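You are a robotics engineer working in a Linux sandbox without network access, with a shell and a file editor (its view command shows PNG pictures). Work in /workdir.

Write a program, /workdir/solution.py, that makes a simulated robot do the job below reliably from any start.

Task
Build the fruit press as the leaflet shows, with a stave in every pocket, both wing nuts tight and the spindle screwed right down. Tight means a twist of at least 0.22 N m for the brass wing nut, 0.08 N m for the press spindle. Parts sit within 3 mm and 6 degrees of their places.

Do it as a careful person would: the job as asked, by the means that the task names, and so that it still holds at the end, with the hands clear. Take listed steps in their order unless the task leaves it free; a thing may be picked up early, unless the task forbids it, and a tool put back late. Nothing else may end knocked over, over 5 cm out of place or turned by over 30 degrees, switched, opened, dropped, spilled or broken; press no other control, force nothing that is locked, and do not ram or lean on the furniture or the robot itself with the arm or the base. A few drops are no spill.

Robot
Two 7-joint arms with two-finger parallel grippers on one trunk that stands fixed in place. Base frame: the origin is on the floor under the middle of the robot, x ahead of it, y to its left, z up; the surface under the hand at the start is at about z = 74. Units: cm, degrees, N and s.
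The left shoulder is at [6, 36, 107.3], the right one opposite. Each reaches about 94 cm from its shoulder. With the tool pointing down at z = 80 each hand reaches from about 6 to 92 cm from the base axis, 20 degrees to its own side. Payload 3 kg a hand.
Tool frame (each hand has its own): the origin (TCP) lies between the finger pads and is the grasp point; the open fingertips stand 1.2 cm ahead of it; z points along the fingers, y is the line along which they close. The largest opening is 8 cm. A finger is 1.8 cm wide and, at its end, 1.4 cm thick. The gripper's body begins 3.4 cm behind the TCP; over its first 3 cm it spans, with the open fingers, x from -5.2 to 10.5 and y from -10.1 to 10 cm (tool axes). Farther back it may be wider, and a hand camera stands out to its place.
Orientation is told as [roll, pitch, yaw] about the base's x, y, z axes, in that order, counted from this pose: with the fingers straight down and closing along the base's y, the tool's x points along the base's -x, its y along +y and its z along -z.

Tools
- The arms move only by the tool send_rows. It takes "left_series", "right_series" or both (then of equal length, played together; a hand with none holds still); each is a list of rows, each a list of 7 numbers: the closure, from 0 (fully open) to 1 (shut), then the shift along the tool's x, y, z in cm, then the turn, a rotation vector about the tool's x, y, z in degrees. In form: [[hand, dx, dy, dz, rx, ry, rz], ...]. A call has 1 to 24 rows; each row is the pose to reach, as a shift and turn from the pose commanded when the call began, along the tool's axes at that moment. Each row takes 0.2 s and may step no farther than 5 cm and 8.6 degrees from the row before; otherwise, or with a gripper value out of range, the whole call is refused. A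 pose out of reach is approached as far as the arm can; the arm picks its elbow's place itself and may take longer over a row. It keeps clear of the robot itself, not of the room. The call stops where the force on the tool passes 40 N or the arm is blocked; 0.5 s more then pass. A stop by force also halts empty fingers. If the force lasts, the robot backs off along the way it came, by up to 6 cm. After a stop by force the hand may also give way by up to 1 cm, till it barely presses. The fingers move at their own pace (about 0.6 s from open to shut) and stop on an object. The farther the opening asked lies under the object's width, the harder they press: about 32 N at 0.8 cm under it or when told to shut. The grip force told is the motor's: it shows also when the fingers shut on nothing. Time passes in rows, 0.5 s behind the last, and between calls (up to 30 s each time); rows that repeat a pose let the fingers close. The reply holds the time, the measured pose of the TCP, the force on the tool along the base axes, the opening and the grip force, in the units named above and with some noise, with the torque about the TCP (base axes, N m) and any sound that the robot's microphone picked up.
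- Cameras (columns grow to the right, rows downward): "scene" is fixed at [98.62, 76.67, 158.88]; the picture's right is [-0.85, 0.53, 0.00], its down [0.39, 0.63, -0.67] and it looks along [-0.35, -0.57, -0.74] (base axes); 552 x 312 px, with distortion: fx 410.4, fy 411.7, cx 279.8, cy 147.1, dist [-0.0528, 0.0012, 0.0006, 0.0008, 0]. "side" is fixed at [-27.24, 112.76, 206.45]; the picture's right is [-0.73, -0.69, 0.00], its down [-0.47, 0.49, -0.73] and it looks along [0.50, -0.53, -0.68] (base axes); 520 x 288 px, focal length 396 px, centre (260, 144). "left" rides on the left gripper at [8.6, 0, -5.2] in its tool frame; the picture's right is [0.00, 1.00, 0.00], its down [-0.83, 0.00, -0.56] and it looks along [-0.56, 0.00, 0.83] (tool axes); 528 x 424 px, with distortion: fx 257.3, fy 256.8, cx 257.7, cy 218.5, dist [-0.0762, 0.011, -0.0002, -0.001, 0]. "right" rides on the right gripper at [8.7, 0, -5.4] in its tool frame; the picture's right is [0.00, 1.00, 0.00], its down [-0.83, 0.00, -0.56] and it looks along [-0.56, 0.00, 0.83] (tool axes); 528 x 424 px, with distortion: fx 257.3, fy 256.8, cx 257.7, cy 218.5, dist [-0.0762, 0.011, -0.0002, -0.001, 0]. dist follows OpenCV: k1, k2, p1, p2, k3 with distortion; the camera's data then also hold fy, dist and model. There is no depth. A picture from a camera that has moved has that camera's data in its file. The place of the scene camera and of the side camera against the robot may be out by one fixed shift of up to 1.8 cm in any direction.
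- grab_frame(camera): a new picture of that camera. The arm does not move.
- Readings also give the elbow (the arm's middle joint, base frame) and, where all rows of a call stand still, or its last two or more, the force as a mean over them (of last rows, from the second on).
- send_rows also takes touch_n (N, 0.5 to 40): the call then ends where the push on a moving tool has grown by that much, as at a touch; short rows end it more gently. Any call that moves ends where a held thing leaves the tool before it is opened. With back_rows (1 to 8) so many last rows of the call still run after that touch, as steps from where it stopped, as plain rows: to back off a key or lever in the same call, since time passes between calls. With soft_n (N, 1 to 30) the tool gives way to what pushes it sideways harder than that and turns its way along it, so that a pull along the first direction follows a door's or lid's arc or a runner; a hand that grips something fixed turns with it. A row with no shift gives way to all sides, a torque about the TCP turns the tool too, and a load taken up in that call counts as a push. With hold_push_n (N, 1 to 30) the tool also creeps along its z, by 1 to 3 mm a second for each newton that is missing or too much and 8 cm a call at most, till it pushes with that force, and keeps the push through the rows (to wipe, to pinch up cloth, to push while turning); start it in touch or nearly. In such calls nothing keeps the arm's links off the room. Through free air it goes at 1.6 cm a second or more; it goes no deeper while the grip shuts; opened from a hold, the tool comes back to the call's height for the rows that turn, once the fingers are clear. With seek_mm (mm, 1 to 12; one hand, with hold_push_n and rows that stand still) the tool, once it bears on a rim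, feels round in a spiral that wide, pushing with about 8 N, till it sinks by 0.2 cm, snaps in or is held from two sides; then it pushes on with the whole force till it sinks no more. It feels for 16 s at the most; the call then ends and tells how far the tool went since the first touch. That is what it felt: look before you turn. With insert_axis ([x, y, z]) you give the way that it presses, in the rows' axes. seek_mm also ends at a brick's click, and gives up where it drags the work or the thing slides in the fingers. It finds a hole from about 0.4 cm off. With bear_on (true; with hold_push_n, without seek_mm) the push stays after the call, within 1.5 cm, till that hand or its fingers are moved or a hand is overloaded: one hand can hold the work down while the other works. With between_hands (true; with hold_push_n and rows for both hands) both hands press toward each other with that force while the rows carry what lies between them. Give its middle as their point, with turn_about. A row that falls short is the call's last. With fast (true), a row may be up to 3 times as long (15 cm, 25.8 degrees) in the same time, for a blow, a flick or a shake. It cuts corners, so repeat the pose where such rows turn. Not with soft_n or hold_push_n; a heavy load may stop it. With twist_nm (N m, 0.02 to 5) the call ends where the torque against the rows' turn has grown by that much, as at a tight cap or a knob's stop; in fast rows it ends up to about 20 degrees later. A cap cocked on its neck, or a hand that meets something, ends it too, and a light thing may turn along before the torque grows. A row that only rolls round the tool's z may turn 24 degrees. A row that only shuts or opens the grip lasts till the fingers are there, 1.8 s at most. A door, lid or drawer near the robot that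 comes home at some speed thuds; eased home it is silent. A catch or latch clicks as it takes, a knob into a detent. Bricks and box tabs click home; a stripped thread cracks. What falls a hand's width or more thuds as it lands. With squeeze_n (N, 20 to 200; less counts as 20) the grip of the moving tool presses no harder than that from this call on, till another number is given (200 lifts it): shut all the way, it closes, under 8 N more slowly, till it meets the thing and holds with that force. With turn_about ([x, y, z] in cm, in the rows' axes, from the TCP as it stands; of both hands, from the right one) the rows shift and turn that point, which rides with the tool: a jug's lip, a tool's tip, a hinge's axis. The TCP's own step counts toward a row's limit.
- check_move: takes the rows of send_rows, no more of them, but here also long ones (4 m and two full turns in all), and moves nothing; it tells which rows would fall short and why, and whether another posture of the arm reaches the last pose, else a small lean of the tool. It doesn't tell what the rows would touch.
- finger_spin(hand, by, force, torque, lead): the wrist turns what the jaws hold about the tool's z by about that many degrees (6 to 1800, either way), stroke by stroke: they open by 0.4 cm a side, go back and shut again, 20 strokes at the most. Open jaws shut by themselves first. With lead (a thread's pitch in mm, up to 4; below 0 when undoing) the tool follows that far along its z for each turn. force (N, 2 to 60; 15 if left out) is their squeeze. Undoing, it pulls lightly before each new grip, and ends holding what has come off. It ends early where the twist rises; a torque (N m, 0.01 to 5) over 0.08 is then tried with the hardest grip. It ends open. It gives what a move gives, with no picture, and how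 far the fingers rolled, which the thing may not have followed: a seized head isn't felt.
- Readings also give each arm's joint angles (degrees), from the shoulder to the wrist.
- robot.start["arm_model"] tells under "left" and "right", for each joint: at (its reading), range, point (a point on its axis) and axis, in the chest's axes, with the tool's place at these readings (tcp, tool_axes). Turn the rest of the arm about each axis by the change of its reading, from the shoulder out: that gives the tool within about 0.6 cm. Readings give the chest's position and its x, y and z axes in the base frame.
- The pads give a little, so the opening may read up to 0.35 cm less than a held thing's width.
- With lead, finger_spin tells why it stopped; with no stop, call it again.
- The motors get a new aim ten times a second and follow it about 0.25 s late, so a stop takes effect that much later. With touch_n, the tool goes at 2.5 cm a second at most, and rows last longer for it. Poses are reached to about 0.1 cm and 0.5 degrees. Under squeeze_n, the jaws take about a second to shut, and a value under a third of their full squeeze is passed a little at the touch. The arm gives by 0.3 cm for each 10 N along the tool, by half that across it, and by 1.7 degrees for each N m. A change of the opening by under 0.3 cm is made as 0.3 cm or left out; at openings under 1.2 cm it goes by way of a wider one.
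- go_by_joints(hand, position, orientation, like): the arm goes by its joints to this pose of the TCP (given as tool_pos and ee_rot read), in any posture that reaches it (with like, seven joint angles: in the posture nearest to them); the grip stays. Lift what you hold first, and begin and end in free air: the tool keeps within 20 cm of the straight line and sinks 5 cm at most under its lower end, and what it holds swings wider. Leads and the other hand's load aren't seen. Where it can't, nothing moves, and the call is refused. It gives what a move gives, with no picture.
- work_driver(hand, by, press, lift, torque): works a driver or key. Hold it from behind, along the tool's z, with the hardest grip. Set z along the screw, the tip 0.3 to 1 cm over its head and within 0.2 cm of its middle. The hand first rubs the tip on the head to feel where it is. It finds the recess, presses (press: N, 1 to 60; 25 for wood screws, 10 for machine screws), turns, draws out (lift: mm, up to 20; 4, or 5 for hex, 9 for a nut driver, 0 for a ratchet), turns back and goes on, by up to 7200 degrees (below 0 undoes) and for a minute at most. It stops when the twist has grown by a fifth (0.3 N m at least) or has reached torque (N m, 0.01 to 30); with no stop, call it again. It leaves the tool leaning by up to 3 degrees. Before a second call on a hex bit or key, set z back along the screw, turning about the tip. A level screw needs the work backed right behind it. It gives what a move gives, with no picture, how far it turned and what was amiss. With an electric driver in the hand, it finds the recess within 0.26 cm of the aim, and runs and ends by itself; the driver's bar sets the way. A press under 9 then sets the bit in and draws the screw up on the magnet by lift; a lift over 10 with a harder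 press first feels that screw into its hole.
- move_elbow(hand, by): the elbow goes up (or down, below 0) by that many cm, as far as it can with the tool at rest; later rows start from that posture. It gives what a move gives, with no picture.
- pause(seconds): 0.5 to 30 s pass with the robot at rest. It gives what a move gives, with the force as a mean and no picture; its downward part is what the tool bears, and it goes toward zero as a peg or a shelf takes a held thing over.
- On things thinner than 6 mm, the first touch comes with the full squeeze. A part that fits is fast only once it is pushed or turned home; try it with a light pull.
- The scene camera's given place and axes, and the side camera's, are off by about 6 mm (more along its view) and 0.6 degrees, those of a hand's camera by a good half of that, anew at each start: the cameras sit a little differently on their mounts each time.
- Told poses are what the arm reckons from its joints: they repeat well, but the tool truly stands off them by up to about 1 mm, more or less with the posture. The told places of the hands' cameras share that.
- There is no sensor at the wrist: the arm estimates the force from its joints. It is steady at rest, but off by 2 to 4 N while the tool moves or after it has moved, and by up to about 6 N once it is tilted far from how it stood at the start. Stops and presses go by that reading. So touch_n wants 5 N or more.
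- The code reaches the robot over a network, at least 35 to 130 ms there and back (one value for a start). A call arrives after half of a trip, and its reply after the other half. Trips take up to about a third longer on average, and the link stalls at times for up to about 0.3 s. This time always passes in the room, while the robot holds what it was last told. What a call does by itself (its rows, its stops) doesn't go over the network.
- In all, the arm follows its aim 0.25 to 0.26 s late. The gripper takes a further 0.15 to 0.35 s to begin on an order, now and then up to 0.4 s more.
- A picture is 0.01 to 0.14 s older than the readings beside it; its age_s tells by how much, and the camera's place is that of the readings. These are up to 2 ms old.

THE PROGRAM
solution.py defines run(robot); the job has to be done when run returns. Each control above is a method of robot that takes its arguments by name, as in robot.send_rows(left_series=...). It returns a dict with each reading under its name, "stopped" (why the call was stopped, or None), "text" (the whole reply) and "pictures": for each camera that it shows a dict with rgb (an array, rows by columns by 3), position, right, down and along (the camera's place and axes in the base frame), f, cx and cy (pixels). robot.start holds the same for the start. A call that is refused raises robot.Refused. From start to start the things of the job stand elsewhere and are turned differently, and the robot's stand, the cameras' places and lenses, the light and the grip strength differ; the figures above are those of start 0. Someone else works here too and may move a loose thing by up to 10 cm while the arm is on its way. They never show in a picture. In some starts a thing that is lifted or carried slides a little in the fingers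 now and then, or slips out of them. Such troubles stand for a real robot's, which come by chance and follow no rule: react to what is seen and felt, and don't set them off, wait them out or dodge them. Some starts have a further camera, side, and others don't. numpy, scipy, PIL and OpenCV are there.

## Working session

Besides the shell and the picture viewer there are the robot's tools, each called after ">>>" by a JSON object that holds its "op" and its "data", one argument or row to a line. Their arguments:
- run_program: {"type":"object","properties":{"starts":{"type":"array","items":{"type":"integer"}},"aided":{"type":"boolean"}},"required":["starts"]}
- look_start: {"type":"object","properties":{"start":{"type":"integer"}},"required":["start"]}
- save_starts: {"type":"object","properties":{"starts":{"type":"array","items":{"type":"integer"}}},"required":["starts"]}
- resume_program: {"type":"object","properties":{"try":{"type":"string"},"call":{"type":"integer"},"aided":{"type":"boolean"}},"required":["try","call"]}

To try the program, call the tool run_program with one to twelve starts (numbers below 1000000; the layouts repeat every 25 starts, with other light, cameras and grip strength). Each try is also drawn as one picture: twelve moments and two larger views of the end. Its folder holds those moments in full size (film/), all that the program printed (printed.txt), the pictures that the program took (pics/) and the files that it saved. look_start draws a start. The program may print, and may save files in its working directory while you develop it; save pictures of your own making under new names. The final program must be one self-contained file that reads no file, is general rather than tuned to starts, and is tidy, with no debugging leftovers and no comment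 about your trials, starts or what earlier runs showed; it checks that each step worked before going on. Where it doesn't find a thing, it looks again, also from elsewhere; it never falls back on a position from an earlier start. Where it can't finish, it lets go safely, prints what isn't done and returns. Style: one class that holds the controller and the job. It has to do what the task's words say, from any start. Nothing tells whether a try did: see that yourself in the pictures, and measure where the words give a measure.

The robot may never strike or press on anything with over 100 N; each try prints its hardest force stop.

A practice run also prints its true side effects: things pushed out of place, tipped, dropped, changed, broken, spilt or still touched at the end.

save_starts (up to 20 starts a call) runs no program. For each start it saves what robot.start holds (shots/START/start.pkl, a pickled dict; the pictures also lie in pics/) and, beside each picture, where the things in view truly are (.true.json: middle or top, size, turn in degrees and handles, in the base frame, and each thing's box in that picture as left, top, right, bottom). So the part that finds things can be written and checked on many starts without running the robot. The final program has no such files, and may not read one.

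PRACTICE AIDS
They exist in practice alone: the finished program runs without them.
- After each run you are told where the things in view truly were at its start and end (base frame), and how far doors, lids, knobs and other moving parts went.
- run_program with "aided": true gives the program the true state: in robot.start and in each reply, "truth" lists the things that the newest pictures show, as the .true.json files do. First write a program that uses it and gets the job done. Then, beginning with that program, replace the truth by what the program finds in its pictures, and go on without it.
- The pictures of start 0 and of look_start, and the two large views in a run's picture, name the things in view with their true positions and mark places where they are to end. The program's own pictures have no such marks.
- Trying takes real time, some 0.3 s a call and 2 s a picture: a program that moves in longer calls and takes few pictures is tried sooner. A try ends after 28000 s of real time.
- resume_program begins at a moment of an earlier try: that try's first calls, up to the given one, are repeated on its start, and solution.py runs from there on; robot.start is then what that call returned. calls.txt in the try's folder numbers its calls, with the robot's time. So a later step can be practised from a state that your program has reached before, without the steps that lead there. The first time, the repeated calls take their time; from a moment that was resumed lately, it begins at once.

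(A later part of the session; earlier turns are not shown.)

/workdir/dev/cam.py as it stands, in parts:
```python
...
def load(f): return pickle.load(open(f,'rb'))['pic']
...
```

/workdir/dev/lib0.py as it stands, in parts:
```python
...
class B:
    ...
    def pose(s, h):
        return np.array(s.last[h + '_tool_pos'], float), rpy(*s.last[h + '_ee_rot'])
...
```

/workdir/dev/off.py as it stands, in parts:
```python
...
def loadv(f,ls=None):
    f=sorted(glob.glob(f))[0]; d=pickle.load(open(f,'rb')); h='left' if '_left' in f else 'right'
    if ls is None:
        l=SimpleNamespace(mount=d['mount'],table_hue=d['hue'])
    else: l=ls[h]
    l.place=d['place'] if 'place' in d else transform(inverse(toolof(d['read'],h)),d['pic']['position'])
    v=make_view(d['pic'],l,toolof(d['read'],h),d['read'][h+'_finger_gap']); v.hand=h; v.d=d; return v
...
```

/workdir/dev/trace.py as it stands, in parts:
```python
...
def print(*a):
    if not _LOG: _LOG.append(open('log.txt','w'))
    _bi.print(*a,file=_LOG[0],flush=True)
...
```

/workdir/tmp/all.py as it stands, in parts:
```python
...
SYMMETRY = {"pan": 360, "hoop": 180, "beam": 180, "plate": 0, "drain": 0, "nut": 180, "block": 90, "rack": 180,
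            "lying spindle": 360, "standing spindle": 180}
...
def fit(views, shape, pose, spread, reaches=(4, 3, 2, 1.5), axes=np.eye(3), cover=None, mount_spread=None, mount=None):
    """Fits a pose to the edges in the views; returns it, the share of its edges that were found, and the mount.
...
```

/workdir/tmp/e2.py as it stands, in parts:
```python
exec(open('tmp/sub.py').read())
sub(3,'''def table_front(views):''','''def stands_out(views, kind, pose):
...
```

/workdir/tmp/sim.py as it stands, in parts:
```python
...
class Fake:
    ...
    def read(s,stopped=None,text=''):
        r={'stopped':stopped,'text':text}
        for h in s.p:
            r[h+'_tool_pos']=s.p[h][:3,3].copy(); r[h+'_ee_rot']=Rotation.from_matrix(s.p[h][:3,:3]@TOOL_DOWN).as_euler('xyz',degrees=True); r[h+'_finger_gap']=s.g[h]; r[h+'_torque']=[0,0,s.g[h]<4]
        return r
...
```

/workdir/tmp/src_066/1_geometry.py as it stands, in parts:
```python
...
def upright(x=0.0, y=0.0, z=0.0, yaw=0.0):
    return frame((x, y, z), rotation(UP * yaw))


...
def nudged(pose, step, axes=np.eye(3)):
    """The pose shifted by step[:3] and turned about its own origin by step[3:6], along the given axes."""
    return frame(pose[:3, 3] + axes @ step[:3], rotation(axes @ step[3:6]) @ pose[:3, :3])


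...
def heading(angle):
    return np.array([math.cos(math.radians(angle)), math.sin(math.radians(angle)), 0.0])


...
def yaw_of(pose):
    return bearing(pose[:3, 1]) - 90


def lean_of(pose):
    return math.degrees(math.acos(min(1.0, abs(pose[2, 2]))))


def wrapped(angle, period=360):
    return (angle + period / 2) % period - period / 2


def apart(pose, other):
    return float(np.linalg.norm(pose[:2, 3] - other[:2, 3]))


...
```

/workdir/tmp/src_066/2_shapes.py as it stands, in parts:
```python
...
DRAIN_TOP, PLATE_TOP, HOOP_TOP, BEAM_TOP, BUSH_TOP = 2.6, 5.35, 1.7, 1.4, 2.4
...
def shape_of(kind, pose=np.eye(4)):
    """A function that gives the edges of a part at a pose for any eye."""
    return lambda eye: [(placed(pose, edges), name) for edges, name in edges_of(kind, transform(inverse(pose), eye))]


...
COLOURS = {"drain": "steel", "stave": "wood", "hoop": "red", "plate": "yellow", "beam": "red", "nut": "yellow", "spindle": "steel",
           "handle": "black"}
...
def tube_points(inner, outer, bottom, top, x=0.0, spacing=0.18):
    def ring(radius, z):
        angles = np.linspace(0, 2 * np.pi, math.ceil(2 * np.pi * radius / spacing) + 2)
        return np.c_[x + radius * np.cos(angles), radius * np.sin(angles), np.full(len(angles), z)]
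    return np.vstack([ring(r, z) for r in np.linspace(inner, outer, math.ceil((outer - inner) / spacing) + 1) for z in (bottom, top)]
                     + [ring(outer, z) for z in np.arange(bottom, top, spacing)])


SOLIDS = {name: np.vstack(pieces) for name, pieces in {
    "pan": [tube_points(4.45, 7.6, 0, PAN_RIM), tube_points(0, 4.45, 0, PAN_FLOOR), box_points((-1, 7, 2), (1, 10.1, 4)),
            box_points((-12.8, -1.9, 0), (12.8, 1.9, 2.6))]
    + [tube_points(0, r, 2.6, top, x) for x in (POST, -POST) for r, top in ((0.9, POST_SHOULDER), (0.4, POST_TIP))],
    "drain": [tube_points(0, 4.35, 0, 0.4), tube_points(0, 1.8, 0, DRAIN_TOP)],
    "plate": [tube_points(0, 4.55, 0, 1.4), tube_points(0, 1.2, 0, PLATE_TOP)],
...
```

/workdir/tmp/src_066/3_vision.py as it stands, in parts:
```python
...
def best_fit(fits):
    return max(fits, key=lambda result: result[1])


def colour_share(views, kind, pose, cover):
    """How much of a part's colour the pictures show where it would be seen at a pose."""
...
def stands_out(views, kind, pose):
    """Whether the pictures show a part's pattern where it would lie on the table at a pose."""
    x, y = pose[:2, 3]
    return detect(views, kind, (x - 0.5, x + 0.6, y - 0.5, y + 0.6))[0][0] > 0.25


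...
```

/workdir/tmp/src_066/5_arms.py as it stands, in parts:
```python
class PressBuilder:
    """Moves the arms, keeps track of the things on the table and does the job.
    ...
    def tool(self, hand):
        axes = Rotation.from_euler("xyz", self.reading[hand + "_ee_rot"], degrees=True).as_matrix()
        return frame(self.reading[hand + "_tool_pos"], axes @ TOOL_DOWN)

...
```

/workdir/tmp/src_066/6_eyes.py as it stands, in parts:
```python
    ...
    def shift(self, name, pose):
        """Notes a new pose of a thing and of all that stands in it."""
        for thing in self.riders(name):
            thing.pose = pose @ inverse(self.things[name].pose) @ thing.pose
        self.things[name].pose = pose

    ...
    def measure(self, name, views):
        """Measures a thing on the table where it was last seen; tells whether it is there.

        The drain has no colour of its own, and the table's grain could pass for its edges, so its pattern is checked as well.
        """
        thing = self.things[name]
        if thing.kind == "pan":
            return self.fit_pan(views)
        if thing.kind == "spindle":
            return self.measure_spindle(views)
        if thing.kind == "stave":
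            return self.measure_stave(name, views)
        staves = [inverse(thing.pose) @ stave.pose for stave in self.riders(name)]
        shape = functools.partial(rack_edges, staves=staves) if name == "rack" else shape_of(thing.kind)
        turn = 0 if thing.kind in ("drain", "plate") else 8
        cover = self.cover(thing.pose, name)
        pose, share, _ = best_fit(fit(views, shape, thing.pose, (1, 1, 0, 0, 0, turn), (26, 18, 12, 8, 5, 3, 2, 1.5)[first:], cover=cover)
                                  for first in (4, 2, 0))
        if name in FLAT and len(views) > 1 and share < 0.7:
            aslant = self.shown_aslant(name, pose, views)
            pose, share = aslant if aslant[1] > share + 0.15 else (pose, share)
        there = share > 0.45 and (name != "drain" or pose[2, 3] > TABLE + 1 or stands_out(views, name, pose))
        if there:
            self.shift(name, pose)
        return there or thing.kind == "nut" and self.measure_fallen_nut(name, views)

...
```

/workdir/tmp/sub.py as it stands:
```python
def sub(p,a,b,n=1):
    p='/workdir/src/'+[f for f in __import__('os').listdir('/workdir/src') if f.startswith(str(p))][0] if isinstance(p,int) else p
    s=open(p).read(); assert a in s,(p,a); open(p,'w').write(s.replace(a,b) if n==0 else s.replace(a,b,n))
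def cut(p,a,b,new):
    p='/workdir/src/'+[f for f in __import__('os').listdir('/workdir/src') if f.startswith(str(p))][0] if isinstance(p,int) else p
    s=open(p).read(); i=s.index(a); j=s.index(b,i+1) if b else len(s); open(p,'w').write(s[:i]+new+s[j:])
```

```bash
cd /workdir && sed -n 60,297p src/3_vision.py; cat dev/off.py
```

```text
def channel(view, name):
    """A picture's brightness in one mix of colours, or in several, for finding edges."""
    if name not in view.cache:
        wood = (-1, 3, -2)
        weights = {"R": (1, 0, 0), "red": (0.8, -1.1, 0), "yellow": (0.3, 0.7, -1), "wood": wood, "grey": (0.4, 0.3, 0.3),
                   "any": (0.4, 0.3, 0.3), "dark": (-0.4, -0.3, -0.3), "all": np.c_[np.eye(3), wood]}
        view.cache[name] = view.rgb @ np.float32(weights[name])
    return view.cache[name]


def hues(view):
    logs = np.log(cv2.GaussianBlur(view.rgb, (0, 0), 0.6) + 8)
    return np.dstack([logs[..., 0] - logs[..., 1], logs[..., 1] - logs[..., 2]]), logs.mean(2)


def colour_class(view, name):
    """How much each pixel belongs to a class of colours, from 0 to 1."""
    if "classes" not in view.cache:
        def ramp(value, width):
            return np.clip(value / width, 0, 1).astype(np.float32)
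        hue, light = hues(view)
        a, b = np.moveaxis(hue - view.lens.table_hue, -1, 0)
        around = median_filter(cv2.resize(light, None, fx=0.125, fy=0.125, interpolation=cv2.INTER_AREA), 11)
        contrast = light - cv2.resize(around, light.shape[::-1])
        red, plain = ramp(a - b - 0.12, 0.25), 1 - ramp(abs(a + b) - 0.22, 0.15)
        view.cache["classes"] = {
            "red": red, "yellow": ramp(b - 0.22, 0.2) * ramp(b - a, 0.12), "warm": ramp(a + b - 0.22, 0.2) * (1 - red),
            "wood": ramp(b - 0.15, 0.12) * ramp(b - a, 0.08),
            "steel": ramp(contrast - 0.02, 0.2) * plain, "black": ramp(-contrast - 0.2, 0.4) * plain,
            "ridge": ramp(light - cv2.GaussianBlur(light, (0, 0), 3) - 0.02, 0.06) * plain,
            "hole": ramp(cv2.GaussianBlur(light, (0, 0), 6) - light - 0.1, 0.4)}
    return view.cache["classes"][name]


def plan_view(views, xs, ys, height, name, cover=None):
    """One class of colours on a level plane, merged from all pictures in which the cover does not hide it."""
    points = np.stack([*np.meshgrid(xs, ys, indexing="ij"), np.full((len(xs), len(ys)), TABLE + height)], -1)
    total, weights = 0, 1e-12
    for view in views:
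        pixels = project(view, points)
        weight = in_sight(view, pixels) / ((points - view.told[:3, 3]) ** 2).sum(-1) ** 2
        weight *= unobstructed(view, points, cover)
        total, weights = total + weight * sample(colour_class(view, name), pixels), weights + weight
    return (total / weights).astype(np.float32)


def detect(views, kind, region, count=1, allowed=None, yaws=None, cover=None):
    """The best matches (score, pose) of a part on the table, within the region (x0, x1, y0, y1) and where allowed."""
    size = {"pan": 13.5, "beam": 15.5, "rack": 16, "hoop": 9, "leaflet": 25}.get(kind, 7)
    xs, ys = (np.arange(low - size, high + size, CELL) for low, high in (region[:2], region[2:]))
    half = round(size / CELL)
    u, v = np.meshgrid(*[np.arange(-half, half + 1) * CELL] * 2, indexing="ij")
    planes = [plan_view(views, xs, ys, height, name, cover) for height, name, _, _ in pattern_of(kind, u, v)]
    best, best_yaw = -np.inf, 0
    for yaw in np.arange(0, max(SYMMETRY[kind], 1), 4 if size > 10 else 7.5) if yaws is None else yaws:
        c, s = heading(yaw)[:2]
        layers = pattern_of(kind, c * u + s * v, c * v - s * u)
        score = sum(cv2.matchTemplate(plane, (inside / inside.sum() - outside / outside.sum()).astype(np.float32), cv2.TM_CCORR)
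                    for plane, (_, _, inside, outside) in zip(planes, layers)) / len(layers)
        best_yaw, best = np.where(score > best, yaw, best_yaw), np.maximum(best, score)
    xs, ys, matches = xs[half:-half], ys[half:-half], []
    if allowed is not None:
        best[~allowed(np.stack(np.meshgrid(xs, ys, indexing="ij"), -1))] = -np.inf
    for _ in range(count):
        i, j = np.unravel_index(best.argmax(), best.shape)
        matches.append((float(best[i, j]), upright(xs[i], ys[j], TABLE, best_yaw[i, j])))
        best[np.hypot(xs[:, None] - xs[i], ys - ys[j]) < 3] = -np.inf
    return matches


def carve(views, name, region, cover, alike, cell):
    """Points in the space over the region, and how surely each holds something of a class of colours.

    Two pictures must show the colour there, other than on the things that are alike, and none may show another.
    """
    points = np.stack(np.meshgrid(np.arange(*region[:2], cell), np.arange(*region[2:], cell), TABLE + np.arange(cell / 2, 14, cell), indexing="ij"), -1)
    support = veto = 0
    for view in views:
        pixels = project(view, points)
        colour = sample(colour_class(view, name), pixels.reshape(len(pixels), -1, 2)).reshape(points.shape[:3])
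        shown = in_sight(view, pixels) & unobstructed(view, points, cover, 1.0)
        support, veto = support + shown * colour * unobstructed(view, points, alike, -100), veto + shown * (1 - colour)
    return points, np.clip(support - 1, 0, 1) * np.clip(1.2 - 1.5 * veto, 0, 1)


def detect_staves(views, region, cover, alike, count=3, cell=0.5):
    """The best matches (score, pose) of a stave that lies, leans or stands anywhere in the region; its roll is left open."""
    points, solid = carve(views, "wood", region, cover, alike, cell)
    solid = gaussian_filter(solid, 1.0, mode="constant")
    ways = np.array([rotation(UP * yaw) @ rotation((0, lean, 0)) for lean in range(0, 91, 10)
                     for yaw in np.arange(0, 360, 10 / max(heading(lean)[1], 0.03))])
    matches = []
    while len(matches) < count and solid.max() > 0.1:
        middles = np.argwhere(solid > 0.5 * solid.max())
        middles = middles[::math.ceil(len(middles) / 500)]
        steps = np.linspace(-0.45, 0.45, 9)[:, None, None] * STAVE / cell * ways[:, :, 2]
        scores = map_coordinates(solid, np.moveaxis(middles[:, None, None] + steps, -1, 0), order=1).mean(1)
        k, way = np.unravel_index(scores.argmax(), scores.shape)
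        pose = frame(points[tuple(middles[k])], ways[way]) @ upright(z=-STAVE / 2)
        matches.append((float(scores[k, way]), pose))
        local = transform(inverse(pose), points)
        solid[(np.hypot(local[..., 0], local[..., 1]) < 2) & (abs(local[..., 2] - STAVE / 2) < 6)] = 0
    return matches


def find_edges(view, edges, name, reach, mount):
    """Looks along each edge's normal for the nearest strong step: its pixel, the normal, whether there is one.

    In several colours at once, for the outline of a plain body, it takes the first strong step on the way out.
    """
    pixels = project(view, edges[:, :3], mount)
    along = project(view, edges[:, :3] + 0.02 * edges[:, 3:6], mount) - pixels
    along /= np.linalg.norm(along, axis=1)[:, None] + 1e-9
    normal = np.c_[-along[:, 1], along[:, 0]]
    normal *= np.where(((project(view, edges[:, :3] + 0.02 * edges[:, 6:], mount) - pixels) * normal).sum(1) < 0, -1, 1)[:, None]
    steps = np.arange(-reach - 2, reach + 2.01, 0.25)
    track = pixels[:, None] + steps[:, None] * normal[:, None]
    width = 3 if name == "all" else 1
    profile = np.mean([sample(channel(view, name), track + k * along[:, None], cv2.INTER_CUBIC) for k in range(-width, width + 1)], 0)
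    slope = -4 * gaussian_filter1d(profile, 2.0, axis=1, order=1)
    if name in ("any", "all"):
        slope = abs(slope) if name == "any" else np.sqrt((slope ** 2).mean(2))
    peak = (slope >= np.roll(slope, 1, 1)) & (slope >= np.roll(slope, -1, 1)) & (abs(steps) <= reach)
    if name == "all":
        peak &= slope > np.maximum(0.3 * (slope * peak).max(1, keepdims=True), 3.5)
        peak &= peak.cumsum(1) == 1
    row, at = np.arange(len(edges)), np.where(peak, slope * np.exp(-0.5 * (steps / reach) ** 2), -1).argmax(1).clip(1, len(steps) - 2)
    before, top, after = slope[row, at - 1], slope[row, at], slope[row, at + 1]
    offset = steps[at] + 0.125 * (before - after) / np.minimum(before - 2 * top + after, -1e-6)
    return pixels + offset[:, None] * normal, normal, peak[row, at] & (top > 2.0)


def depth_map(view, points):
    """How far the nearest of the points is in each patch of 4 x 4 pixels and its neighbours."""
    depth = np.full((view.rgb.shape[0] // 4 + 2, view.rgb.shape[1] // 4 + 2), 999, np.float32)
    ahead = (points - view.told[:3, 3]) @ view.told[:3, 2] > 2
    np.minimum.at(depth, patches(view, points[ahead]), np.linalg.norm(points[ahead] - view.told[:3, 3], axis=1))
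    return cv2.erode(depth, np.ones((3, 3)))


def unobstructed(view, points, cover, margin=0.0):
    """Which of the points lie in front of the cover's, or by less than the margin behind them."""
    nearest = np.inf if cover is None else depth_map(view, cover)[patches(view, points)]
    return np.linalg.norm(points - view.told[:3, 3], axis=-1) < nearest + margin


def patches(view, points):
    u, v = np.moveaxis(project(view, points) // 4, -1, 0).astype(int) + 1
    return v.clip(0, view.rgb.shape[0] // 4 + 1), u.clip(0, view.rgb.shape[1] // 4 + 1)


def fit(views, shape, pose, spread, reaches=(4, 3, 2, 1.5), axes=np.eye(3), cover=None, mount_spread=None, mount=None):
    """Fits a pose to the edges in the views; returns it, the share of its edges that were found, and the mount.

    shape(eye) gives the edges, spread how far each of the six freedoms (along the axes) is likely to be off,
    cover the points of things that may hide it. With mount_spread the camera's mount is fitted as well,
    beginning from the one given or from the one known. Edges that pass out of sight on the way count as not found.
    """
    sigma = np.r_[spread, [] if mount_spread is None else mount_spread]
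    free = np.flatnonzero(sigma)
    state = np.r_[np.zeros(6), [] if mount_spread is None else views[0].lens.mount if mount is None else mount]
    depths = [None if cover is None else depth_map(view, cover) for view in views]

    def mount_of(values):
        return None if mount_spread is None else values[6:]

    def misses(values):
        moved = nudged(pose, values, axes)
        return np.concatenate([((project(view, transform(moved, points), mount_of(values)) - pixels) * normals).sum(1)
                               for view, points, pixels, normals in found])

    visible = 0.0
    for reach in reaches:
        now, found, expected = nudged(pose, state, axes), [], []
        for view, depth in zip(views, depths):
            eye = camera_pose(view, mount_of(state))[:3, 3]
            for local, name in shape(transform(inverse(now), eye)):
                edges = placed(now, local)
                shown = in_sight(view, project(view, edges[:, :3], mount_of(state)))
                if depth is not None:
                    shown &= np.linalg.norm(edges[:, :3] - view.told[:3, 3], axis=1) < depth[patches(view, edges[:, :3])] + 1.8
                expected.extend(shown)
                if shown.any():
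                    pixels, normals, good = find_edges(view, edges[shown], name, reach, mount_of(state))
                    found.append((view, local[shown][good, :3], pixels[good], normals[good]))
        if sum(len(points) for _, points, _, _ in found) < 8:
            return pose, 0.0, mount_of(state)
        visible = max(visible, np.mean(expected))
        for _ in range(3):
            miss = misses(state)
            slopes = np.stack([(misses(state + 1e-4 * np.eye(len(state))[k]) - miss) / 1e-4 for k in free], 1)
            weight, stiffness = 1 / (1 + (4 * miss / reach) ** 2), (0.35 / sigma[free]) ** 2
            state[free] -= np.linalg.solve(slopes.T @ (slopes * weight[:, None]) + np.diag(stiffness),
                                           slopes.T @ (miss * weight) + stiffness * state[free])
    return nudged(pose, state, axes), float((abs(misses(state)) < 0.6 * reaches[-1]).sum() / visible / len(expected)), mount_of(state)


def best_fit(fits):
    return max(fits, key=lambda result: result[1])


def colour_share(views, kind, pose, cover):
    """How much of a part's colour the pictures show where it would be seen at a pose."""
    points, values = transform(pose, SOLIDS[kind][::3]), []
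    for view in views:
        pixels = project(view, points)
        shown = in_sight(view, pixels) & unobstructed(view, points, cover, 0.5)
        values += list(sample(colour_class(view, COLOURS[kind]), pixels[None])[0][shown])
    return np.mean(values) if len(values) > 20 else 0.0


def stands_out(views, kind, pose):
    """Whether the pictures show a part's pattern where it would lie on the table at a pose."""
    x, y = pose[:2, 3]
    return detect(views, kind, (x - 0.5, x + 0.6, y - 0.5, y + 0.6))[0][0] > 0.25


def table_front(views):
    """The x of the table's near edge, before which the tiled floor shows."""
    xs = np.arange(25, 75, CELL)
    floor = np.median(plan_view(views, xs, np.arange(-35, 35, 1.0), 0, "warm"), axis=1) > 0.4
    return xs[np.cumsum(np.where(floor, 1.0, -1.0) * (np.cumsum(floor) > 0)).argmax()]


def table_side(views, front, start):
    """The y of the table's side that lies outward of the start, less a margin; the start if that side doesn't show."""
    ys = start + np.sign(start) * np.arange(0, 30, 0.5)
    floor = np.median(plan_view(views, np.arange(front + 2, 95), ys, 0, "warm"), axis=0) > 0.4
    return ys[max(0, floor.argmax() - 6)]


def table_hue(views):
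    """The table's colour as a camera shows it."""
    points = np.array([(x, y, TABLE) for x in range(60, 85) for y in range(-55, 55, 2)])
    pixels = [project(view, points) for view in views]
    return np.median(np.vstack([sample(hues(view)[0], at[None])[0][in_sight(view, at)] for view, at in zip(views, pixels)]), axis=0)

# offline helpers
import glob,pickle,json,sys,time
import os
_src=''.join(open(_f).read() for _f in sorted(glob.glob('/workdir/src/[0-9]*.py'))); _fn=f'/workdir/tmp/all.py'; open(_fn,'w').write(_src); exec(compile(_src,_fn,'exec'))
np.set_printoptions(precision=3,suppress=True,linewidth=170)
def toolof(r,h): return frame(r[h+'_tool_pos'],Rotation.from_euler('xyz',r[h+'_ee_rot'],degrees=True).as_matrix()@TOOL_DOWN)
def lenses(): return {h:SimpleNamespace(mount=np.zeros(6),table_hue=np.zeros(2)) for h in ('left','right')}
def loadv(f,ls=None):
    f=sorted(glob.glob(f))[0]; d=pickle.load(open(f,'rb')); h='left' if '_left' in f else 'right'
    if ls is None:
        l=SimpleNamespace(mount=d['mount'],table_hue=d['hue'])
    else: l=ls[h]
    l.place=d['place'] if 'place' in d else transform(inverse(toolof(d['read'],h)),d['pic']['position'])
    v=make_view(d['pic'],l,toolof(d['read'],h),d['read'][h+'_finger_gap']); v.hand=h; v.d=d; return v
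def tile(ims,cols,out):
    H=max(i.shape[0] for i in ims); W=max(i.shape[1] for i in ims)
    ims=[cv2.copyMakeBorder(i,0,H-i.shape[0],0,W-i.shape[1],0) for i in ims]
    while len(ims)%cols: ims.append(np.zeros_like(ims[0]))
    cv2.imwrite(out,np.vstack([np.hstack(ims[k:k+cols]) for k in range(0,len(ims),cols)]))
def draw(v,shape,pose,sc=3,pad=25,hidden=None):
    im=cv2.resize(v.rgb[:,:,::-1].astype(np.uint8),None,fx=sc,fy=sc,interpolation=cv2.INTER_CUBIC); U=[]; eye=camera_pose(v)[:3,3]
    for E,ch in shape(transform(inverse(pose),eye)):
        P=transform(pose,E[:,:3]); px=project(v,P); ok=in_sight(v,px)
        if hidden: ok&=~hidden(P,eye)
        uv=(px+0.5)*sc-0.5; U.append(uv[ok])
        for u,o in zip(uv,ok): cv2.circle(im,(int(round(u[0])),int(round(u[1]))),1,(0,255,0) if o else (255,0,0),-1)
    U=np.vstack(U)
    if not len(U): return im[:50,:50]
    lo=np.maximum(U.min(0)-pad,0).astype(int); hi=(U.max(0)+pad).astype(int)
    return im[lo[1]:hi[1],lo[0]:hi[0]]
def xyz(p): return np.r_[p[:3,3],yaw_of(p),lean_of(p)].round(2)
def loadp(run,n,ls):
    f=sorted(glob.glob(f'/workdir/runs/{run}/pics/{int(n):03d}_*.png'))[0]; h=f.split('_')[-1][:-4]; pic=json.load(open(f[:-3]+'json')); pic['rgb']=cv2.imread(f)[:,:,::-1].copy()
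    a,d,r=(np.array(pic[k]) for k in('along','down','right')); x=unit(-0.56*a-0.83*d); z=unit(0.83*a-0.56*d); R=np.c_[x,np.cross(z,x),z]
    ls[h].place=CAMERA; tool=frame(np.array(pic['position'])-R@CAMERA,R); v=make_view(pic,ls[h],tool,8.0); v.hand=h; return v
def picnums(run): return sorted({int(os.path.basename(f)[:3]) for f in glob.glob(f'/workdir/runs/{run}/pics/*.png')})[1:]
def overview_of(run):
    ls=lenses()
    V=[loadv(f'/workdir/runs/{run}/v{k:03d}_*.pkl') for k in (1,2,3,4)] if glob.glob(f'/workdir/runs/{run}/v001_*') else [loadp(run,n,ls) for n in picnums(run)[:4]]
    for k in (0,2):
        V[k+1].lens=V[k].lens; V[k].lens.table_hue=table_hue(V[k:k+2])
    return V
```

```bash
cd /workdir && sed -n 244,282p src/2_shapes.py; cat > tmp/b1.py <<'E'
exec(open('dev/off.py').read())
SOLIDS['bush']=tube_points(0.9,1.5,BEAM_TOP+0.3,BUSH_TOP); COLOURS['bush']='yellow'
print(len(SOLIDS['bush']))
import re
for run in sorted(glob.glob('runs/06[567]_start*'))[int(sys.argv[1])::2]:
    L=open(run+'/log.txt').read()
    m=re.search(r"===== fit_part \('beam',\) c \d+ t [\d.]+ v (\d+)",L)
    if not m: continue
    for n in range(int(m.group(1))+1,int(m.group(1))+4):
        v=loadv(f'{run}/v{n:03d}_*.pkl'); th=v.d['things']['beam']
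        if v.d['load'] is None and apart(v.tool,th.pose)<4 and v.tool[2,3]<84: break
    else: continue
    def meas(p): return best_fit(fit([v],shape_of('beam'),p,(1,1,0,0,0,8),(26,18,12,8,5,3,2,1.5)[f:]) for f in (4,2,0))
    p0,s0,_=meas(th.pose); out=f'{run[-3:]} share {s0:.2f} bush {colour_share([v],"bush",p0,None):.2f} |'
    for d in (-7,-4,-2.5,-1.5,1.5,2.5,4,7):
        p,s,_=meas(p0@upright(d,0.3))
        out+=' ok' if apart(p,p0)<0.2 else f' [{apart(p,p0):.1f} {s:.2f} {colour_share([v],"bush",p,None):.2f}]'
    print(out,flush=True)
E
(python3 tmp/b1.py 0 > tmp/d1.txt & sleep 1; python3 tmp/b1.py 1 > tmp/d2.txt; wait); cat tmp/d1.txt tmp/d2.txt | cut -c1-170
```

```text
FLAT = ("drain", "hoop", "plate", "beam")
ROOM = {"beam": 1, "hoop": 4, "rack": 5, "plate": 3, "block": 2.5, "drain": 3.5, "nut": 0.7, "lying spindle": 0.1}
COLOURS = {"drain": "steel", "stave": "wood", "hoop": "red", "plate": "yellow", "beam": "red", "nut": "yellow", "spindle": "steel",
           "handle": "black"}
SYMMETRY = {"pan": 360, "hoop": 180, "beam": 180, "plate": 0, "drain": 0, "nut": 180, "block": 90, "rack": 180,
            "lying spindle": 360, "standing spindle": 180}


def box_points(low, high, spacing=0.18):
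    grid = np.stack(np.meshgrid(*[np.linspace(a, b, math.ceil((b - a) / spacing) + 1) for a, b in zip(low, high)]), -1).reshape(-1, 3)
    return grid[(np.isclose(grid, low) | np.isclose(grid, high)).any(1)]


def tube_points(inner, outer, bottom, top, x=0.0, spacing=0.18):
    def ring(radius, z):
        angles = np.linspace(0, 2 * np.pi, math.ceil(2 * np.pi * radius / spacing) + 2)
        return np.c_[x + radius * np.cos(angles), radius * np.sin(angles), np.full(len(angles), z)]
    return np.vstack([ring(r, z) for r in np.linspace(inner, outer, math.ceil((outer - inner) / spacing) + 1) for z in (bottom, top)]
                     + [ring(outer, z) for z in np.arange(bottom, top, spacing)])


SOLIDS = {name: np.vstack(pieces) for name, pieces in {
    "pan": [tube_points(4.45, 7.6, 0, PAN_RIM), tube_points(0, 4.45, 0, PAN_FLOOR), box_points((-1, 7, 2), (1, 10.1, 4)),
            box_points((-12.8, -1.9, 0), (12.8, 1.9, 2.6))]
    + [tube_points(0, r, 2.6, top, x) for x in (POST, -POST) for r, top in ((0.9, POST_SHOULDER), (0.4, POST_TIP))],
    "drain": [tube_points(0, 4.35, 0, 0.4), tube_points(0, 1.8, 0, DRAIN_TOP)],
    "plate": [tube_points(0, 4.55, 0, 1.4), tube_points(0, 1.2, 0, PLATE_TOP)],
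    "hoop": [tube_points(4.85, 6.4, 0, HOOP_TOP)] + [box_points((x - 1, -1, 0), (x + 1, 1, HOOP_TOP)) for x in (7.35, -7.35)],
    "beam": [box_points((-12.5, -1.6, 0), (12.5, 1.6, BEAM_TOP)), tube_points(0, 1.5, 0, BUSH_TOP)],
    "nut": [tube_points(0, 0.87, 0, NUT_TOP), box_points((-1.72, -0.2, 0.5), (1.72, 0.2, 2.05))],
    "block": [box_points((-3.2, -3.2, 0), (3.2, 3.2, BLOCK_TOP))],
    "rack": [box_points((-10.4, -6.6, 0), (10.4, 6.6, RACK_TOP))],
    "stave": [box_points((-1.1, -0.45, 0), (1.1, 0.45, STAVE))],
    "spindle": [tube_points(0, 0.62, 0, HUB_BOTTOM), tube_points(0, HUB_RADIUS, HUB_BOTTOM, SPINDLE_TOP),
                box_points((-3.9, -0.6, HANDLE - 0.6), (3.9, 0.6, HANDLE + 0.6))],
    "handle": [box_points((x - 1.1, -0.6, HANDLE - 0.6), (x + 1.1, 0.6, HANDLE + 0.6)) for x in (2.8, -2.8)],
    "leaflet": [np.array([(x, y, min(1.8 * x, 28)) for x in np.arange(0, 18, 0.18) for y in np.arange(-21.5, 21.5, 0.18)])],
}.items()}

664
150 share 1.00 bush 0.80 | [7.9 0.36 0.00] [2.9 0.46 0.03] [2.3 0.54 0.16] ok ok [2.3 0.50 0.26] [2.3 0.48 0.26] [7.4 0.34 0.00]
160 share 0.99 bush 0.82 | [7.0 0.56 0.00] [3.5 0.57 0.00] [2.2 0.64 0.22] ok ok [2.4 0.61 0.26] [3.9 0.48 0.00] [6.8 0.41 0.00]
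162 share 0.98 bush 0.81 | [7.0 0.60 0.00] [3.8 0.55 0.00] [2.3 0.59 0.20] ok ok [2.3 0.61 0.28] [3.8 0.51 0.01] [7.6 0.45 0.00]
164 share 0.97 bush 0.78 | [7.2 0.38 0.00] [3.5 0.49 0.00] [2.2 0.57 0.22] ok ok [2.2 0.52 0.29] [2.8 0.47 0.15] [7.3 0.37 0.00]
166 share 0.95 bush 0.80 | [7.2 0.38 0.00] [3.0 0.51 0.02] [2.2 0.56 0.21] ok ok [2.2 0.52 0.30] [2.3 0.50 0.26] [7.4 0.35 0.00]
168 share 0.88 bush 0.82 | [6.7 0.43 0.00] [2.9 0.54 0.05] [2.0 0.56 0.23] [1.7 0.57 0.19] ok [2.3 0.54 0.23] [3.1 0.51 0.04] [6.4 0.41 0.00]
169 share 0.96 bush 0.83 | [7.0 0.38 0.00] [3.4 0.47 0.00] [2.2 0.56 0.22] ok ok [2.3 0.51 0.28] [2.9 0.48 0.14] [7.1 0.34 0.00]
171 share 0.93 bush 0.90 | [6.9 0.33 0.00] [3.0 0.40 0.02] [2.4 0.50 0.20] [1.5 0.56 0.21] ok [2.2 0.44 0.26] [2.9 0.38 0.09] [6.5 0.36 0.00]
173 share 0.98 bush 0.81 | [6.9 0.36 0.00] [3.0 0.48 0.03] [2.2 0.56 0.21] ok ok [2.3 0.50 0.27] [2.4 0.48 0.26] [7.5 0.33 0.00]
175 share 0.08 bush 0.00 | [6.8 0.08 0.00] [3.8 0.15 0.00] [2.0 0.13 0.00] [1.1 0.13 0.00] [2.1 0.15 0.00] [2.3 0.12 0.00] [4.8 0.09 0.01] [7.8 0.09 0.00]
177 share 1.00 bush 0.80 | [7.4 0.34 0.00] [3.5 0.45 0.04] [2.2 0.55 0.33] ok ok [2.4 0.60 0.16] [3.0 0.52 0.01] [7.0 0.46 0.00]
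179 share 0.96 bush 0.82 | [7.0 0.53 0.00] [3.9 0.55 0.00] [2.1 0.61 0.22] ok ok [2.6 0.57 0.22] [3.4 0.50 0.04] [7.0 0.45 0.00]
181 share 0.98 bush 0.82 | [8.1 0.37 0.00] [4.0 0.42 0.00] [2.3 0.55 0.28] ok ok [2.3 0.55 0.17] [2.9 0.49 0.03] [7.0 0.38 0.00]
185 share 0.97 bush 0.85 | [7.0 0.38 0.00] [2.4 0.46 0.18] [2.2 0.52 0.24] ok ok [2.2 0.53 0.30] [2.3 0.47 0.27] [6.6 0.32 0.00]
187 share 0.98 bush 0.76 | [6.8 0.35 0.00] [2.5 0.48 0.09] [2.3 0.53 0.14] ok ok ok [2.2 0.48 0.29] [9.6 0.37 0.00]
189 share 0.91 bush 0.81 | [7.1 0.37 0.00] [3.0 0.49 0.03] [2.2 0.45 0.23] ok ok [2.2 0.50 0.29] [2.2 0.46 0.30] [7.0 0.36 0.00]
191 share 0.98 bush 0.81 | [7.0 0.35 0.00] [2.6 0.48 0.12] [2.3 0.49 0.19] ok ok [2.2 0.50 0.29] [2.2 0.48 0.29] [7.5 0.33 0.00]
664
156 share 0.96 bush 0.84 | [7.6 0.30 0.00] [2.3 0.43 0.28] [2.2 0.47 0.33] ok ok [2.3 0.52 0.18] [2.9 0.47 0.04] [6.8 0.35 0.00]
161 share 0.98 bush 0.75 | [6.8 0.53 0.00] [3.5 0.54 0.00] [1.7 0.65 0.21] ok ok [2.2 0.59 0.29] [3.5 0.48 0.02] [6.9 0.34 0.00]
163 share 1.00 bush 0.79 | [6.9 0.41 0.00] [3.7 0.49 0.01] [2.4 0.60 0.28] ok ok [2.2 0.65 0.19] [3.6 0.61 0.00] [7.3 0.51 0.00]
165 share 1.00 bush 0.82 | [7.2 0.34 0.00] [2.3 0.51 0.16] [2.2 0.53 0.22] ok ok [2.3 0.48 0.27] [2.3 0.48 0.26] [7.5 0.33 0.00]
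167 share 0.98 bush 0.82 | [6.7 0.36 0.00] [3.0 0.45 0.02] [2.4 0.51 0.17] ok ok [2.4 0.53 0.26] [2.9 0.47 0.15] [7.0 0.33 0.00]
170 share 0.95 bush 0.84 | [7.0 0.39 0.00] [3.4 0.52 0.00] [2.4 0.60 0.19] ok ok [2.1 0.53 0.30] [2.8 0.48 0.16] [8.2 0.33 0.00]
172 share 1.00 bush 0.83 | [7.5 0.32 0.00] [2.2 0.55 0.32] [2.2 0.55 0.32] ok ok [2.4 0.52 0.17] [3.0 0.52 0.02] [7.2 0.38 0.00]
174 share 0.99 bush 0.81 | [9.7 0.33 0.00] [2.4 0.49 0.28] [2.2 0.52 0.33] ok ok [1.3 0.57 0.24] [3.0 0.51 0.01] [7.1 0.36 0.00]
176 share 0.97 bush 0.79 | [7.0 0.42 0.00] [3.4 0.52 0.05] [2.3 0.58 0.28] ok ok [2.2 0.66 0.19] [3.8 0.58 0.00] [7.1 0.54 0.00]
178 share 0.97 bush 0.82 | [7.2 0.40 0.00] [4.0 0.45 0.00] [2.2 0.57 0.33] ok ok [2.4 0.58 0.15] [3.8 0.55 0.00] [7.3 0.41 0.00]
180 share 0.99 bush 0.77 | [7.1 0.39 0.00] [2.4 0.54 0.16] [2.4 0.54 0.16] ok ok [2.2 0.51 0.29] [2.2 0.50 0.29] [7.5 0.35 0.00]
182 share 0.98 bush 0.83 | [7.0 0.51 0.00] [3.8 0.58 0.00] [2.4 0.63 0.17] ok ok [2.6 0.60 0.20] [3.6 0.53 0.00] [6.9 0.46 0.00]
184 share 0.95 bush 0.81 | [7.0 0.44 0.00] [3.9 0.51 0.00] [2.4 0.61 0.17] ok ok [2.3 0.56 0.27] [3.3 0.47 0.05] [7.5 0.37 0.00]
186 share 0.99 bush 0.78 | [7.4 0.40 0.00] [2.5 0.52 0.12] [1.9 0.61 0.22] ok ok [2.2 0.50 0.29] [2.2 0.51 0.29] [9.9 0.40 0.00]
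188 share 0.99 bush 0.83 | [9.4 0.36 0.00] [3.0 0.44 0.15] [2.3 0.52 0.29] ok ok [2.4 0.57 0.17] [3.7 0.51 0.00] [7.3 0.36 0.00]
190 share 0.99 bush 0.82 | [7.0 0.37 0.00] [3.0 0.50 0.02] [2.2 0.57 0.20] ok ok [2.3 0.52 0.27] [3.6 0.47 0.01] [8.2 0.39 0.00]
192 share 0.99 bush 0.82 | [7.0 0.34 0.00] [3.0 0.45 0.01] [2.2 0.53 0.21] ok ok [2.2 0.52 0.30] [2.2 0.48 0.29] [7.5 0.32 0.00]
```

```bash
cd /workdir && cat > tmp/b2.py <<'E'
exec(open('dev/off.py').read())
import re,copy
rng=np.random.default_rng(int(sys.argv[1]))
LAST=[]
_bf=best_fit
def best_fit(f):
    r=_bf(f); LAST.append(r[1]); return r
def builder(v):
    b=PressBuilder.__new__(PressBuilder); b.things=copy.deepcopy(v.d['things']); b.load=None; b.front=v.d['front']; b.reading=v.d['read']; return b
res=[]
for run in sorted(glob.glob('runs/06[67]_start*'))[int(sys.argv[1])::2]:
    n=0; seen=0
    for line in open(run+'/log.txt'):
        m=re.match(r'\s+v(\d+) fit',line)
        if m: n=int(m.group(1))
        m=re.match(r'  took (.*) cost',line)
        if not m: continue
        name=m.group(1); v=loadv(f'{run}/v{n:03d}_*.pkl'); v.lens.calibrated=True; b=builder(v)
        if b.things[name].carrier=='rack':
            seen+=1
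            if seen not in (1,6,12): continue
            name='rack'
        if b.things[name].carrier=='pan': continue
        if not b.measure(name,[v]): continue
        s0=LAST[-1]; p0=b.things[name].pose.copy(); kind=b.things[name].kind; base=copy.deepcopy(b.things)
        tag=kind+('L' if lean_of(p0)>45 else '')
        for k in range(8):
            d=rng.uniform(0.5,6); a=rng.uniform(0,360); t=rng.uniform(-25,25)*(k%2)
            if k>=6: a=yaw_of(p0)+90*rng.integers(4)+rng.uniform(-5,5)
            b.things=copy.deepcopy(base); b.shift(name,nudged(p0,np.r_[d*heading(a),0,0,t]))
            ok=b.measure(name,[v]); p=b.things[name].pose; per=SYMMETRY.get(kind,180)
            e=apart(p,p0); ey=abs(wrapped(yaw_of(p)-yaw_of(p0),per)) if per else 0
            res.append((tag,run[-3:],n,s0,d,t,ok,e,ey,LAST[-1]))
pickle.dump(res,open(f'tmp/b2_{sys.argv[1]}.pkl','wb'))
E
cat > tmp/b3.py <<'E'
import pickle,numpy as np
R=pickle.load(open('tmp/b2_0.pkl','rb'))+pickle.load(open('tmp/b2_1.pkl','rb'))
for tag in sorted({r[0] for r in R}):
    r=[x for x in R if x[0]==tag]; s0=np.array(sorted({(x[3],x[1],x[2]) for x in r}))[:,0].astype(float)
    bad=[x for x in r if x[6] and (x[7]>0.25 or x[8]>5)]
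    print(tag,len(r),'true share min/5%/med',np.round([s0.min(),np.percentile(s0,5),np.median(s0)],2),'good',sum(x[6] for x in r)-len(bad),'false',len(bad),' '.join(f'{x[9]:.2f}({x[7]:.1f},{x[8]:.0f})' for x in sorted(bad,key=lambda x:-x[9])[:14]))
E
time (python3 tmp/b2.py 0 > tmp/d1.txt 2>&1 & sleep 1; python3 tmp/b2.py 1 > tmp/d2.txt 2>&1; wait); cat tmp/d1.txt tmp/d2.txt | tail; python3 tmp/b3.py
```

```text
  File "/workdir/tmp/all.py", line 619, in fit
    for local, name in shape(transform(inverse(now), eye)):
                       ~~~~~^^^^^^^^^^^^^^^^^^^^^^^^^^^^^^
  File "/workdir/tmp/all.py", line 228, in rack_edges
    outlines = [placed(pose, outline(STAVE_CORNERS, transform(inverse(pose), eye))) for pose in staves]
                             ~~~~~~~^^^^^^^^^^^^^^^^^^^^^^^^^^^^^^^^^^^^^^^^^^^^^^
  File "/workdir/tmp/all.py", line 176, in outline
    edges.append(line(start, end, unit(normal) * np.sign(normal @ (start - middle)), count, 0.6 / count))
                 ~~~~^^^^^^^^^^^^^^^^^^^^^^^^^^^^^^^^^^^^^^^^^^^^^^^^^^^^^^^^^^^^^^^^^^^^^^^^^^^^^^^^^^^
TypeError: 'str' object is not callable
real	0m3.222s
user	0m3.780s
sys	0m0.149s
Traceback (most recent call last):
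  File "/workdir/tmp/b3.py", line 2, in <module>
    R=pickle.load(open('tmp/b2_0.pkl','rb'))+pickle.load(open('tmp/b2_1.pkl','rb'))
                  ~~~~^^^^^^^^^^^^^^^^^^^^^
FileNotFoundError: [Errno 2] No such file or directory: 'tmp/b2_0.pkl'
```

```bash
cd /workdir && sed -i 's/for line in open/for ln in open/; s/,line)$/,ln)/' tmp/b2.py && time (timeout 560 python3 tmp/b2.py 0 > tmp/d1.txt 2>&1 & sleep 1; timeout 560 python3 tmp/b2.py 1 > tmp/d2.txt 2>&1; wait); cat tmp/d1.txt tmp/d2.txt | tail -5; python3 tmp/b3.py
```

```text
beam 224 true share min/5%/med [0.91 0.95 0.98] good 55 false 31 0.64(2.3,0) 0.64(0.5,0) 0.63(0.7,0) 0.61(2.4,0) 0.57(1.8,0) 0.55(2.2,0) 0.55(2.1,0) 0.54(2.4,0) 0.54(4.4,0) 0.52(2.2,0) 0.51(2.4,0) 0.51(3.0,0) 0.51(2.2,0) 0.51(2.2,0)
drain 240 true share min/5%/med [0.66 0.7  0.97] good 59 false 4 0.46(1.2,0) 0.46(0.4,0) 0.45(1.4,0) 0.45(1.2,0)
hoop 216 true share min/5%/med [0.61 0.63 0.72] good 68 false 35 0.72(0.0,6) 0.70(0.0,8) 0.69(0.0,7) 0.69(0.0,12) 0.68(0.0,6) 0.64(0.0,5) 0.63(0.0,11) 0.62(0.0,27) 0.62(0.0,24) 0.61(0.0,34) 0.61(0.0,32) 0.61(0.0,10) 0.60(0.0,27) 0.60(0.0,9)
nut 384 true share min/5%/med [0.81 0.84 0.89] good 87 false 1 0.95(6.1,14)
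plate 264 true share min/5%/med [0.66 0.7  0.93] good 89 false 0 
rack 576 true share min/5%/med [0.71 0.77 0.89] good 132 false 65 0.79(5.4,0) 0.76(5.4,0) 0.76(5.4,0) 0.74(5.4,0) 0.73(5.4,0) 0.72(5.0,0) 0.72(5.4,0) 0.68(5.0,0) 0.68(5.4,0) 0.68(5.4,0) 0.67(5.0,0) 0.66(5.0,0) 0.65(5.0,0) 0.65(5.4,0)
spindle 16 true share min/5%/med [0.82 0.82 0.83] good 4 false 0 
spindleL 336 true share min/5%/med [0.72 0.73 0.85] good 65 false 12 0.84(0.3,2) 0.75(4.7,2) 0.73(0.3,2) 0.73(4.9,0) 0.72(0.7,6) 0.66(13.3,4) 0.65(1.1,3) 0.64(0.1,6) 0.64(0.4,15) 0.62(13.0,6) 0.62(13.8,5) 0.61(12.6,0)
staveL 16 true share min/5%/med [1. 1. 1.] good 1 false 1 0.84(0.8,0)
real	9m5.971s
user	16m55.676s
sys	0m8.731s
```

```bash
cd /workdir && cat runs/0[4-7]*/printed.txt | grep -h "^Trouble" | sed 's/stave [0-9]*/stave/; s/first nut\|second nut/nut/' | sort | uniq -c | sort -rn | head -32; sed -n 146,158p src/2_shapes.py
```

```text
     48 Trouble: the nut slipped out of the fingers.
     32 Trouble: the spindle is boxed in.
     21 Trouble: the stave slipped out of the fingers.
     19 Trouble: the spindle slipped out of the fingers.
     17 Trouble: the beam slipped out of the fingers.
     15 Trouble: the hoop is not where it was seen.
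     15 Trouble: the drain slipped out of the fingers.
     14 Trouble: the spindle is not where it was seen.
     14 Trouble: the pan is not where it was seen.
     12 Trouble: the hoop was askew.
     11 Trouble: the plate slipped out of the fingers.
     10 Trouble: the plate is not where it was seen.
     10 Trouble: the drain is not where it was seen.
      9 Trouble: the spindle can't be reached.
      9 Trouble: the left hand was stopped on its way: out of reach.
      9 Trouble: the hoop is not seen on the staves.
      9 Trouble: the drain can't be reached.
      7 Trouble: the hoop slipped out of the fingers.
      7 Trouble: the block is not where it was seen.
      7 Trouble: the beam is not where it was seen.
      6 Trouble: the spindle does not lie as it did.
      6 Trouble: the nut is not where it was seen.
      6 Trouble: the nut has to be found first.
      5 Trouble: the hand met something above the spindle.
      4 Trouble: the spindle has to be found first.
      3 Trouble: there is no place for the pan that both hands reach.
      3 Trouble: the spindle does not go into the pan.
      3 Trouble: the hand met something above the hoop.
      3 Trouble: the fingers missed the drain.
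      3 Trouble: the fingers missed the beam.
      2 Trouble: the stave is not seen in its place.
      2 Trouble: the spindle does not stand in its block.
        return [(facing(np.vstack([rim[abs(rim[:, 1]) > 2.2], arms[abs(arms[:, 0]) > 8.3]]), eye, -1), "red")]
    if kind == "drain":
        return [(circle(4.35, 0.4, 1, 48), "any"), (facing(circle(1.78, DRAIN_TOP - 0.1, 1, 32), eye), "any")]
    if kind == "plate":
        far = facing(circle(4.52, 1.28, 1, 60), eye, -1)
        far = far[abs(far[:, :3] @ heading(bearing(eye) + 90)) > 2.2]
        return [(np.vstack([far, facing(circle(4.52, 0.08, 1, 60), eye)]), "yellow"), (circle(1.18, PLATE_TOP - 0.05, 1, 20), "any")]
    if kind == "hoop":
        outer = np.vstack([facing(circle(6.35, HOOP_TOP, 1, 72), eye, -1), facing(circle(6.35, 0, 1, 72), eye)])
        lip, mouth = circle(4.88, HOOP_LIP, -1, 60), circle(6.18, 0, -1, 60)
        slopes = [((eye - ring[:, :3]) * ring[:, 6:]).sum(1) / (eye[2] - ring[:, 2]) for ring in (lip, mouth)]
        inner = np.vstack([facing(circle(4.88, HOOP_TOP, -1, 60), eye, -1), facing(np.where((slopes[0] < slopes[1])[:, None], lip, mouth), eye)])
        lugs = np.vstack([outline(np.add(corners(1, 0.97, 0.3) + corners(1, 0.97, HOOP_TOP), (x, 0, 0)), eye, 0.25) for x in (7.25, -7.25)])
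```

```bash
cd /workdir && python3 - <<'E'
exec(open('tmp/sub.py').read())
sub(2,'''           "handle": "black"}
''','''           "handle": "black", "bush": "yellow"}
''')
sub(2,'''            "lying spindle": 360, "standing spindle": 180}
''','''            "lying spindle": 360, "standing spindle": 180}
# Moves that leave most of a part's edges where they were.
LOOKALIKES = {"beam": [upright(x) for x in np.arange(-10, 11, 2.0)], "hoop": [upright(yaw=yaw) for yaw in range(0, 180, 10)]}
''')
sub(2,'''    "leaflet": [np.array(''','''    "bush": [tube_points(0.9, 1.5, BEAM_TOP + 0.3, BUSH_TOP)],
    "leaflet": [np.array(''')
sub(6,'''        The drain has no colour of its own, and the table's grain could pass for its edges, so its pattern is checked as well.
''','''        The drain has no colour of its own, and the table's grain could pass for its edges, so its pattern is checked as well.
        The beam has to show its brass bush, or it lies upside down.
''')
sub(6,'''        turn = 0 if thing.kind in ("drain", "plate") else 8
        cover = self.cover(thing.pose, name)
        pose, share, _ = best_fit(fit(views, shape, thing.pose, (1, 1, 0, 0, 0, turn), (26, 18, 12, 8, 5, 3, 2, 1.5)[first:], cover=cover)
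                                  for first in (4, 2, 0))
''','''        spread, reaches = (1, 1, 0, 0, 0, 0 if thing.kind in ("drain", "plate") else 8), (26, 18, 12, 8, 5, 3, 2, 1.5)
        cover = self.cover(thing.pose, name)
        pose, share, _ = best_fit(fit(views, shape, thing.pose, spread, reaches[first:], cover=cover) for first in (4, 2, 0))
        for other in [fit(views, shape, pose @ move, spread, reaches[1:], cover=cover) for move in LOOKALIKES.get(name, ())]:
            pose, share = other[:2] if other[1] > share + 0.01 else (pose, share)
''')
sub(6,'''        there = share > 0.45 and (name != "drain" or pose[2, 3] > TABLE + 1 or stands_out(views, name, pose))
''','''        there = (share > 0.5 and (name != "drain" or pose[2, 3] > TABLE + 1 or stands_out(views, name, pose))
                 and (name != "beam" or colour_share(views, "bush", pose, cover) > 0.4))
''')
E
sed -i "s/        if b.things\[name\].carrier=='pan': continue/        if b.things[name].carrier=='pan' or name not in sys.argv[2:]: continue/" tmp/b2.py
time (timeout 560 python3 tmp/b2.py 0 beam hoop > tmp/d1.txt 2>&1 & sleep 1; timeout 560 python3 tmp/b2.py 1 beam hoop > tmp/d2.txt 2>&1; wait); cat tmp/d1.txt tmp/d2.txt | tail -5; python3 tmp/b3.py
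```

```text
beam 224 true share min/5%/med [0.91 0.95 0.98] good 106 false 0 
hoop 216 true share min/5%/med [0.61 0.63 0.72] good 110 false 11 0.16(0.0,40) 0.14(0.0,56) 0.13(0.0,53) 0.12(0.0,53) 0.10(0.0,30) 0.10(0.0,53) 0.10(0.0,9) 0.10(0.0,10) 0.09(0.0,37) 0.05(0.0,23) 0.05(0.0,37)
real	2m51.495s
user	5m10.423s
sys	0m0.942s
```

```bash
cd /workdir && python3 - <<'E'
exec(open('tmp/sub.py').read())
sub(6,'''        for other in [fit(views, shape, pose @ move, spread, reaches[1:], cover=cover) for move in LOOKALIKES.get(name, ())]:
            pose, share = other[:2] if other[1] > share + 0.01 else (pose, share)
''','''        for move in 2 * LOOKALIKES.get(name, []):
            other = fit(views, shape, pose @ move, spread, reaches[1:], cover=cover)
            pose, share = other[:2] if other[1] > share + 0.01 else (pose, share)
''')
sub(6,"there = (share > 0.5 and","there = (share > 0.45 and")
E
time (timeout 560 python3 tmp/b2.py 0 beam hoop > tmp/d1.txt 2>&1 & sleep 1; timeout 560 python3 tmp/b2.py 1 beam hoop > tmp/d2.txt 2>&1; wait); cat tmp/d1.txt tmp/d2.txt | tail -5; python3 tmp/b3.py
```

```text
beam 224 true share min/5%/med [0.91 0.95 0.98] good 89 false 0 
hoop 216 true share min/5%/med [0.61 0.63 0.72] good 143 false 9 0.60(0.0,6) 0.16(0.0,6) 0.15(0.0,41) 0.12(0.0,61) 0.11(0.1,31) 0.00(0.0,9) 0.00(0.0,10) 0.00(0.0,13) 0.00(0.0,30)
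real	4m27.553s
user	8m23.217s
sys	0m1.111s
```

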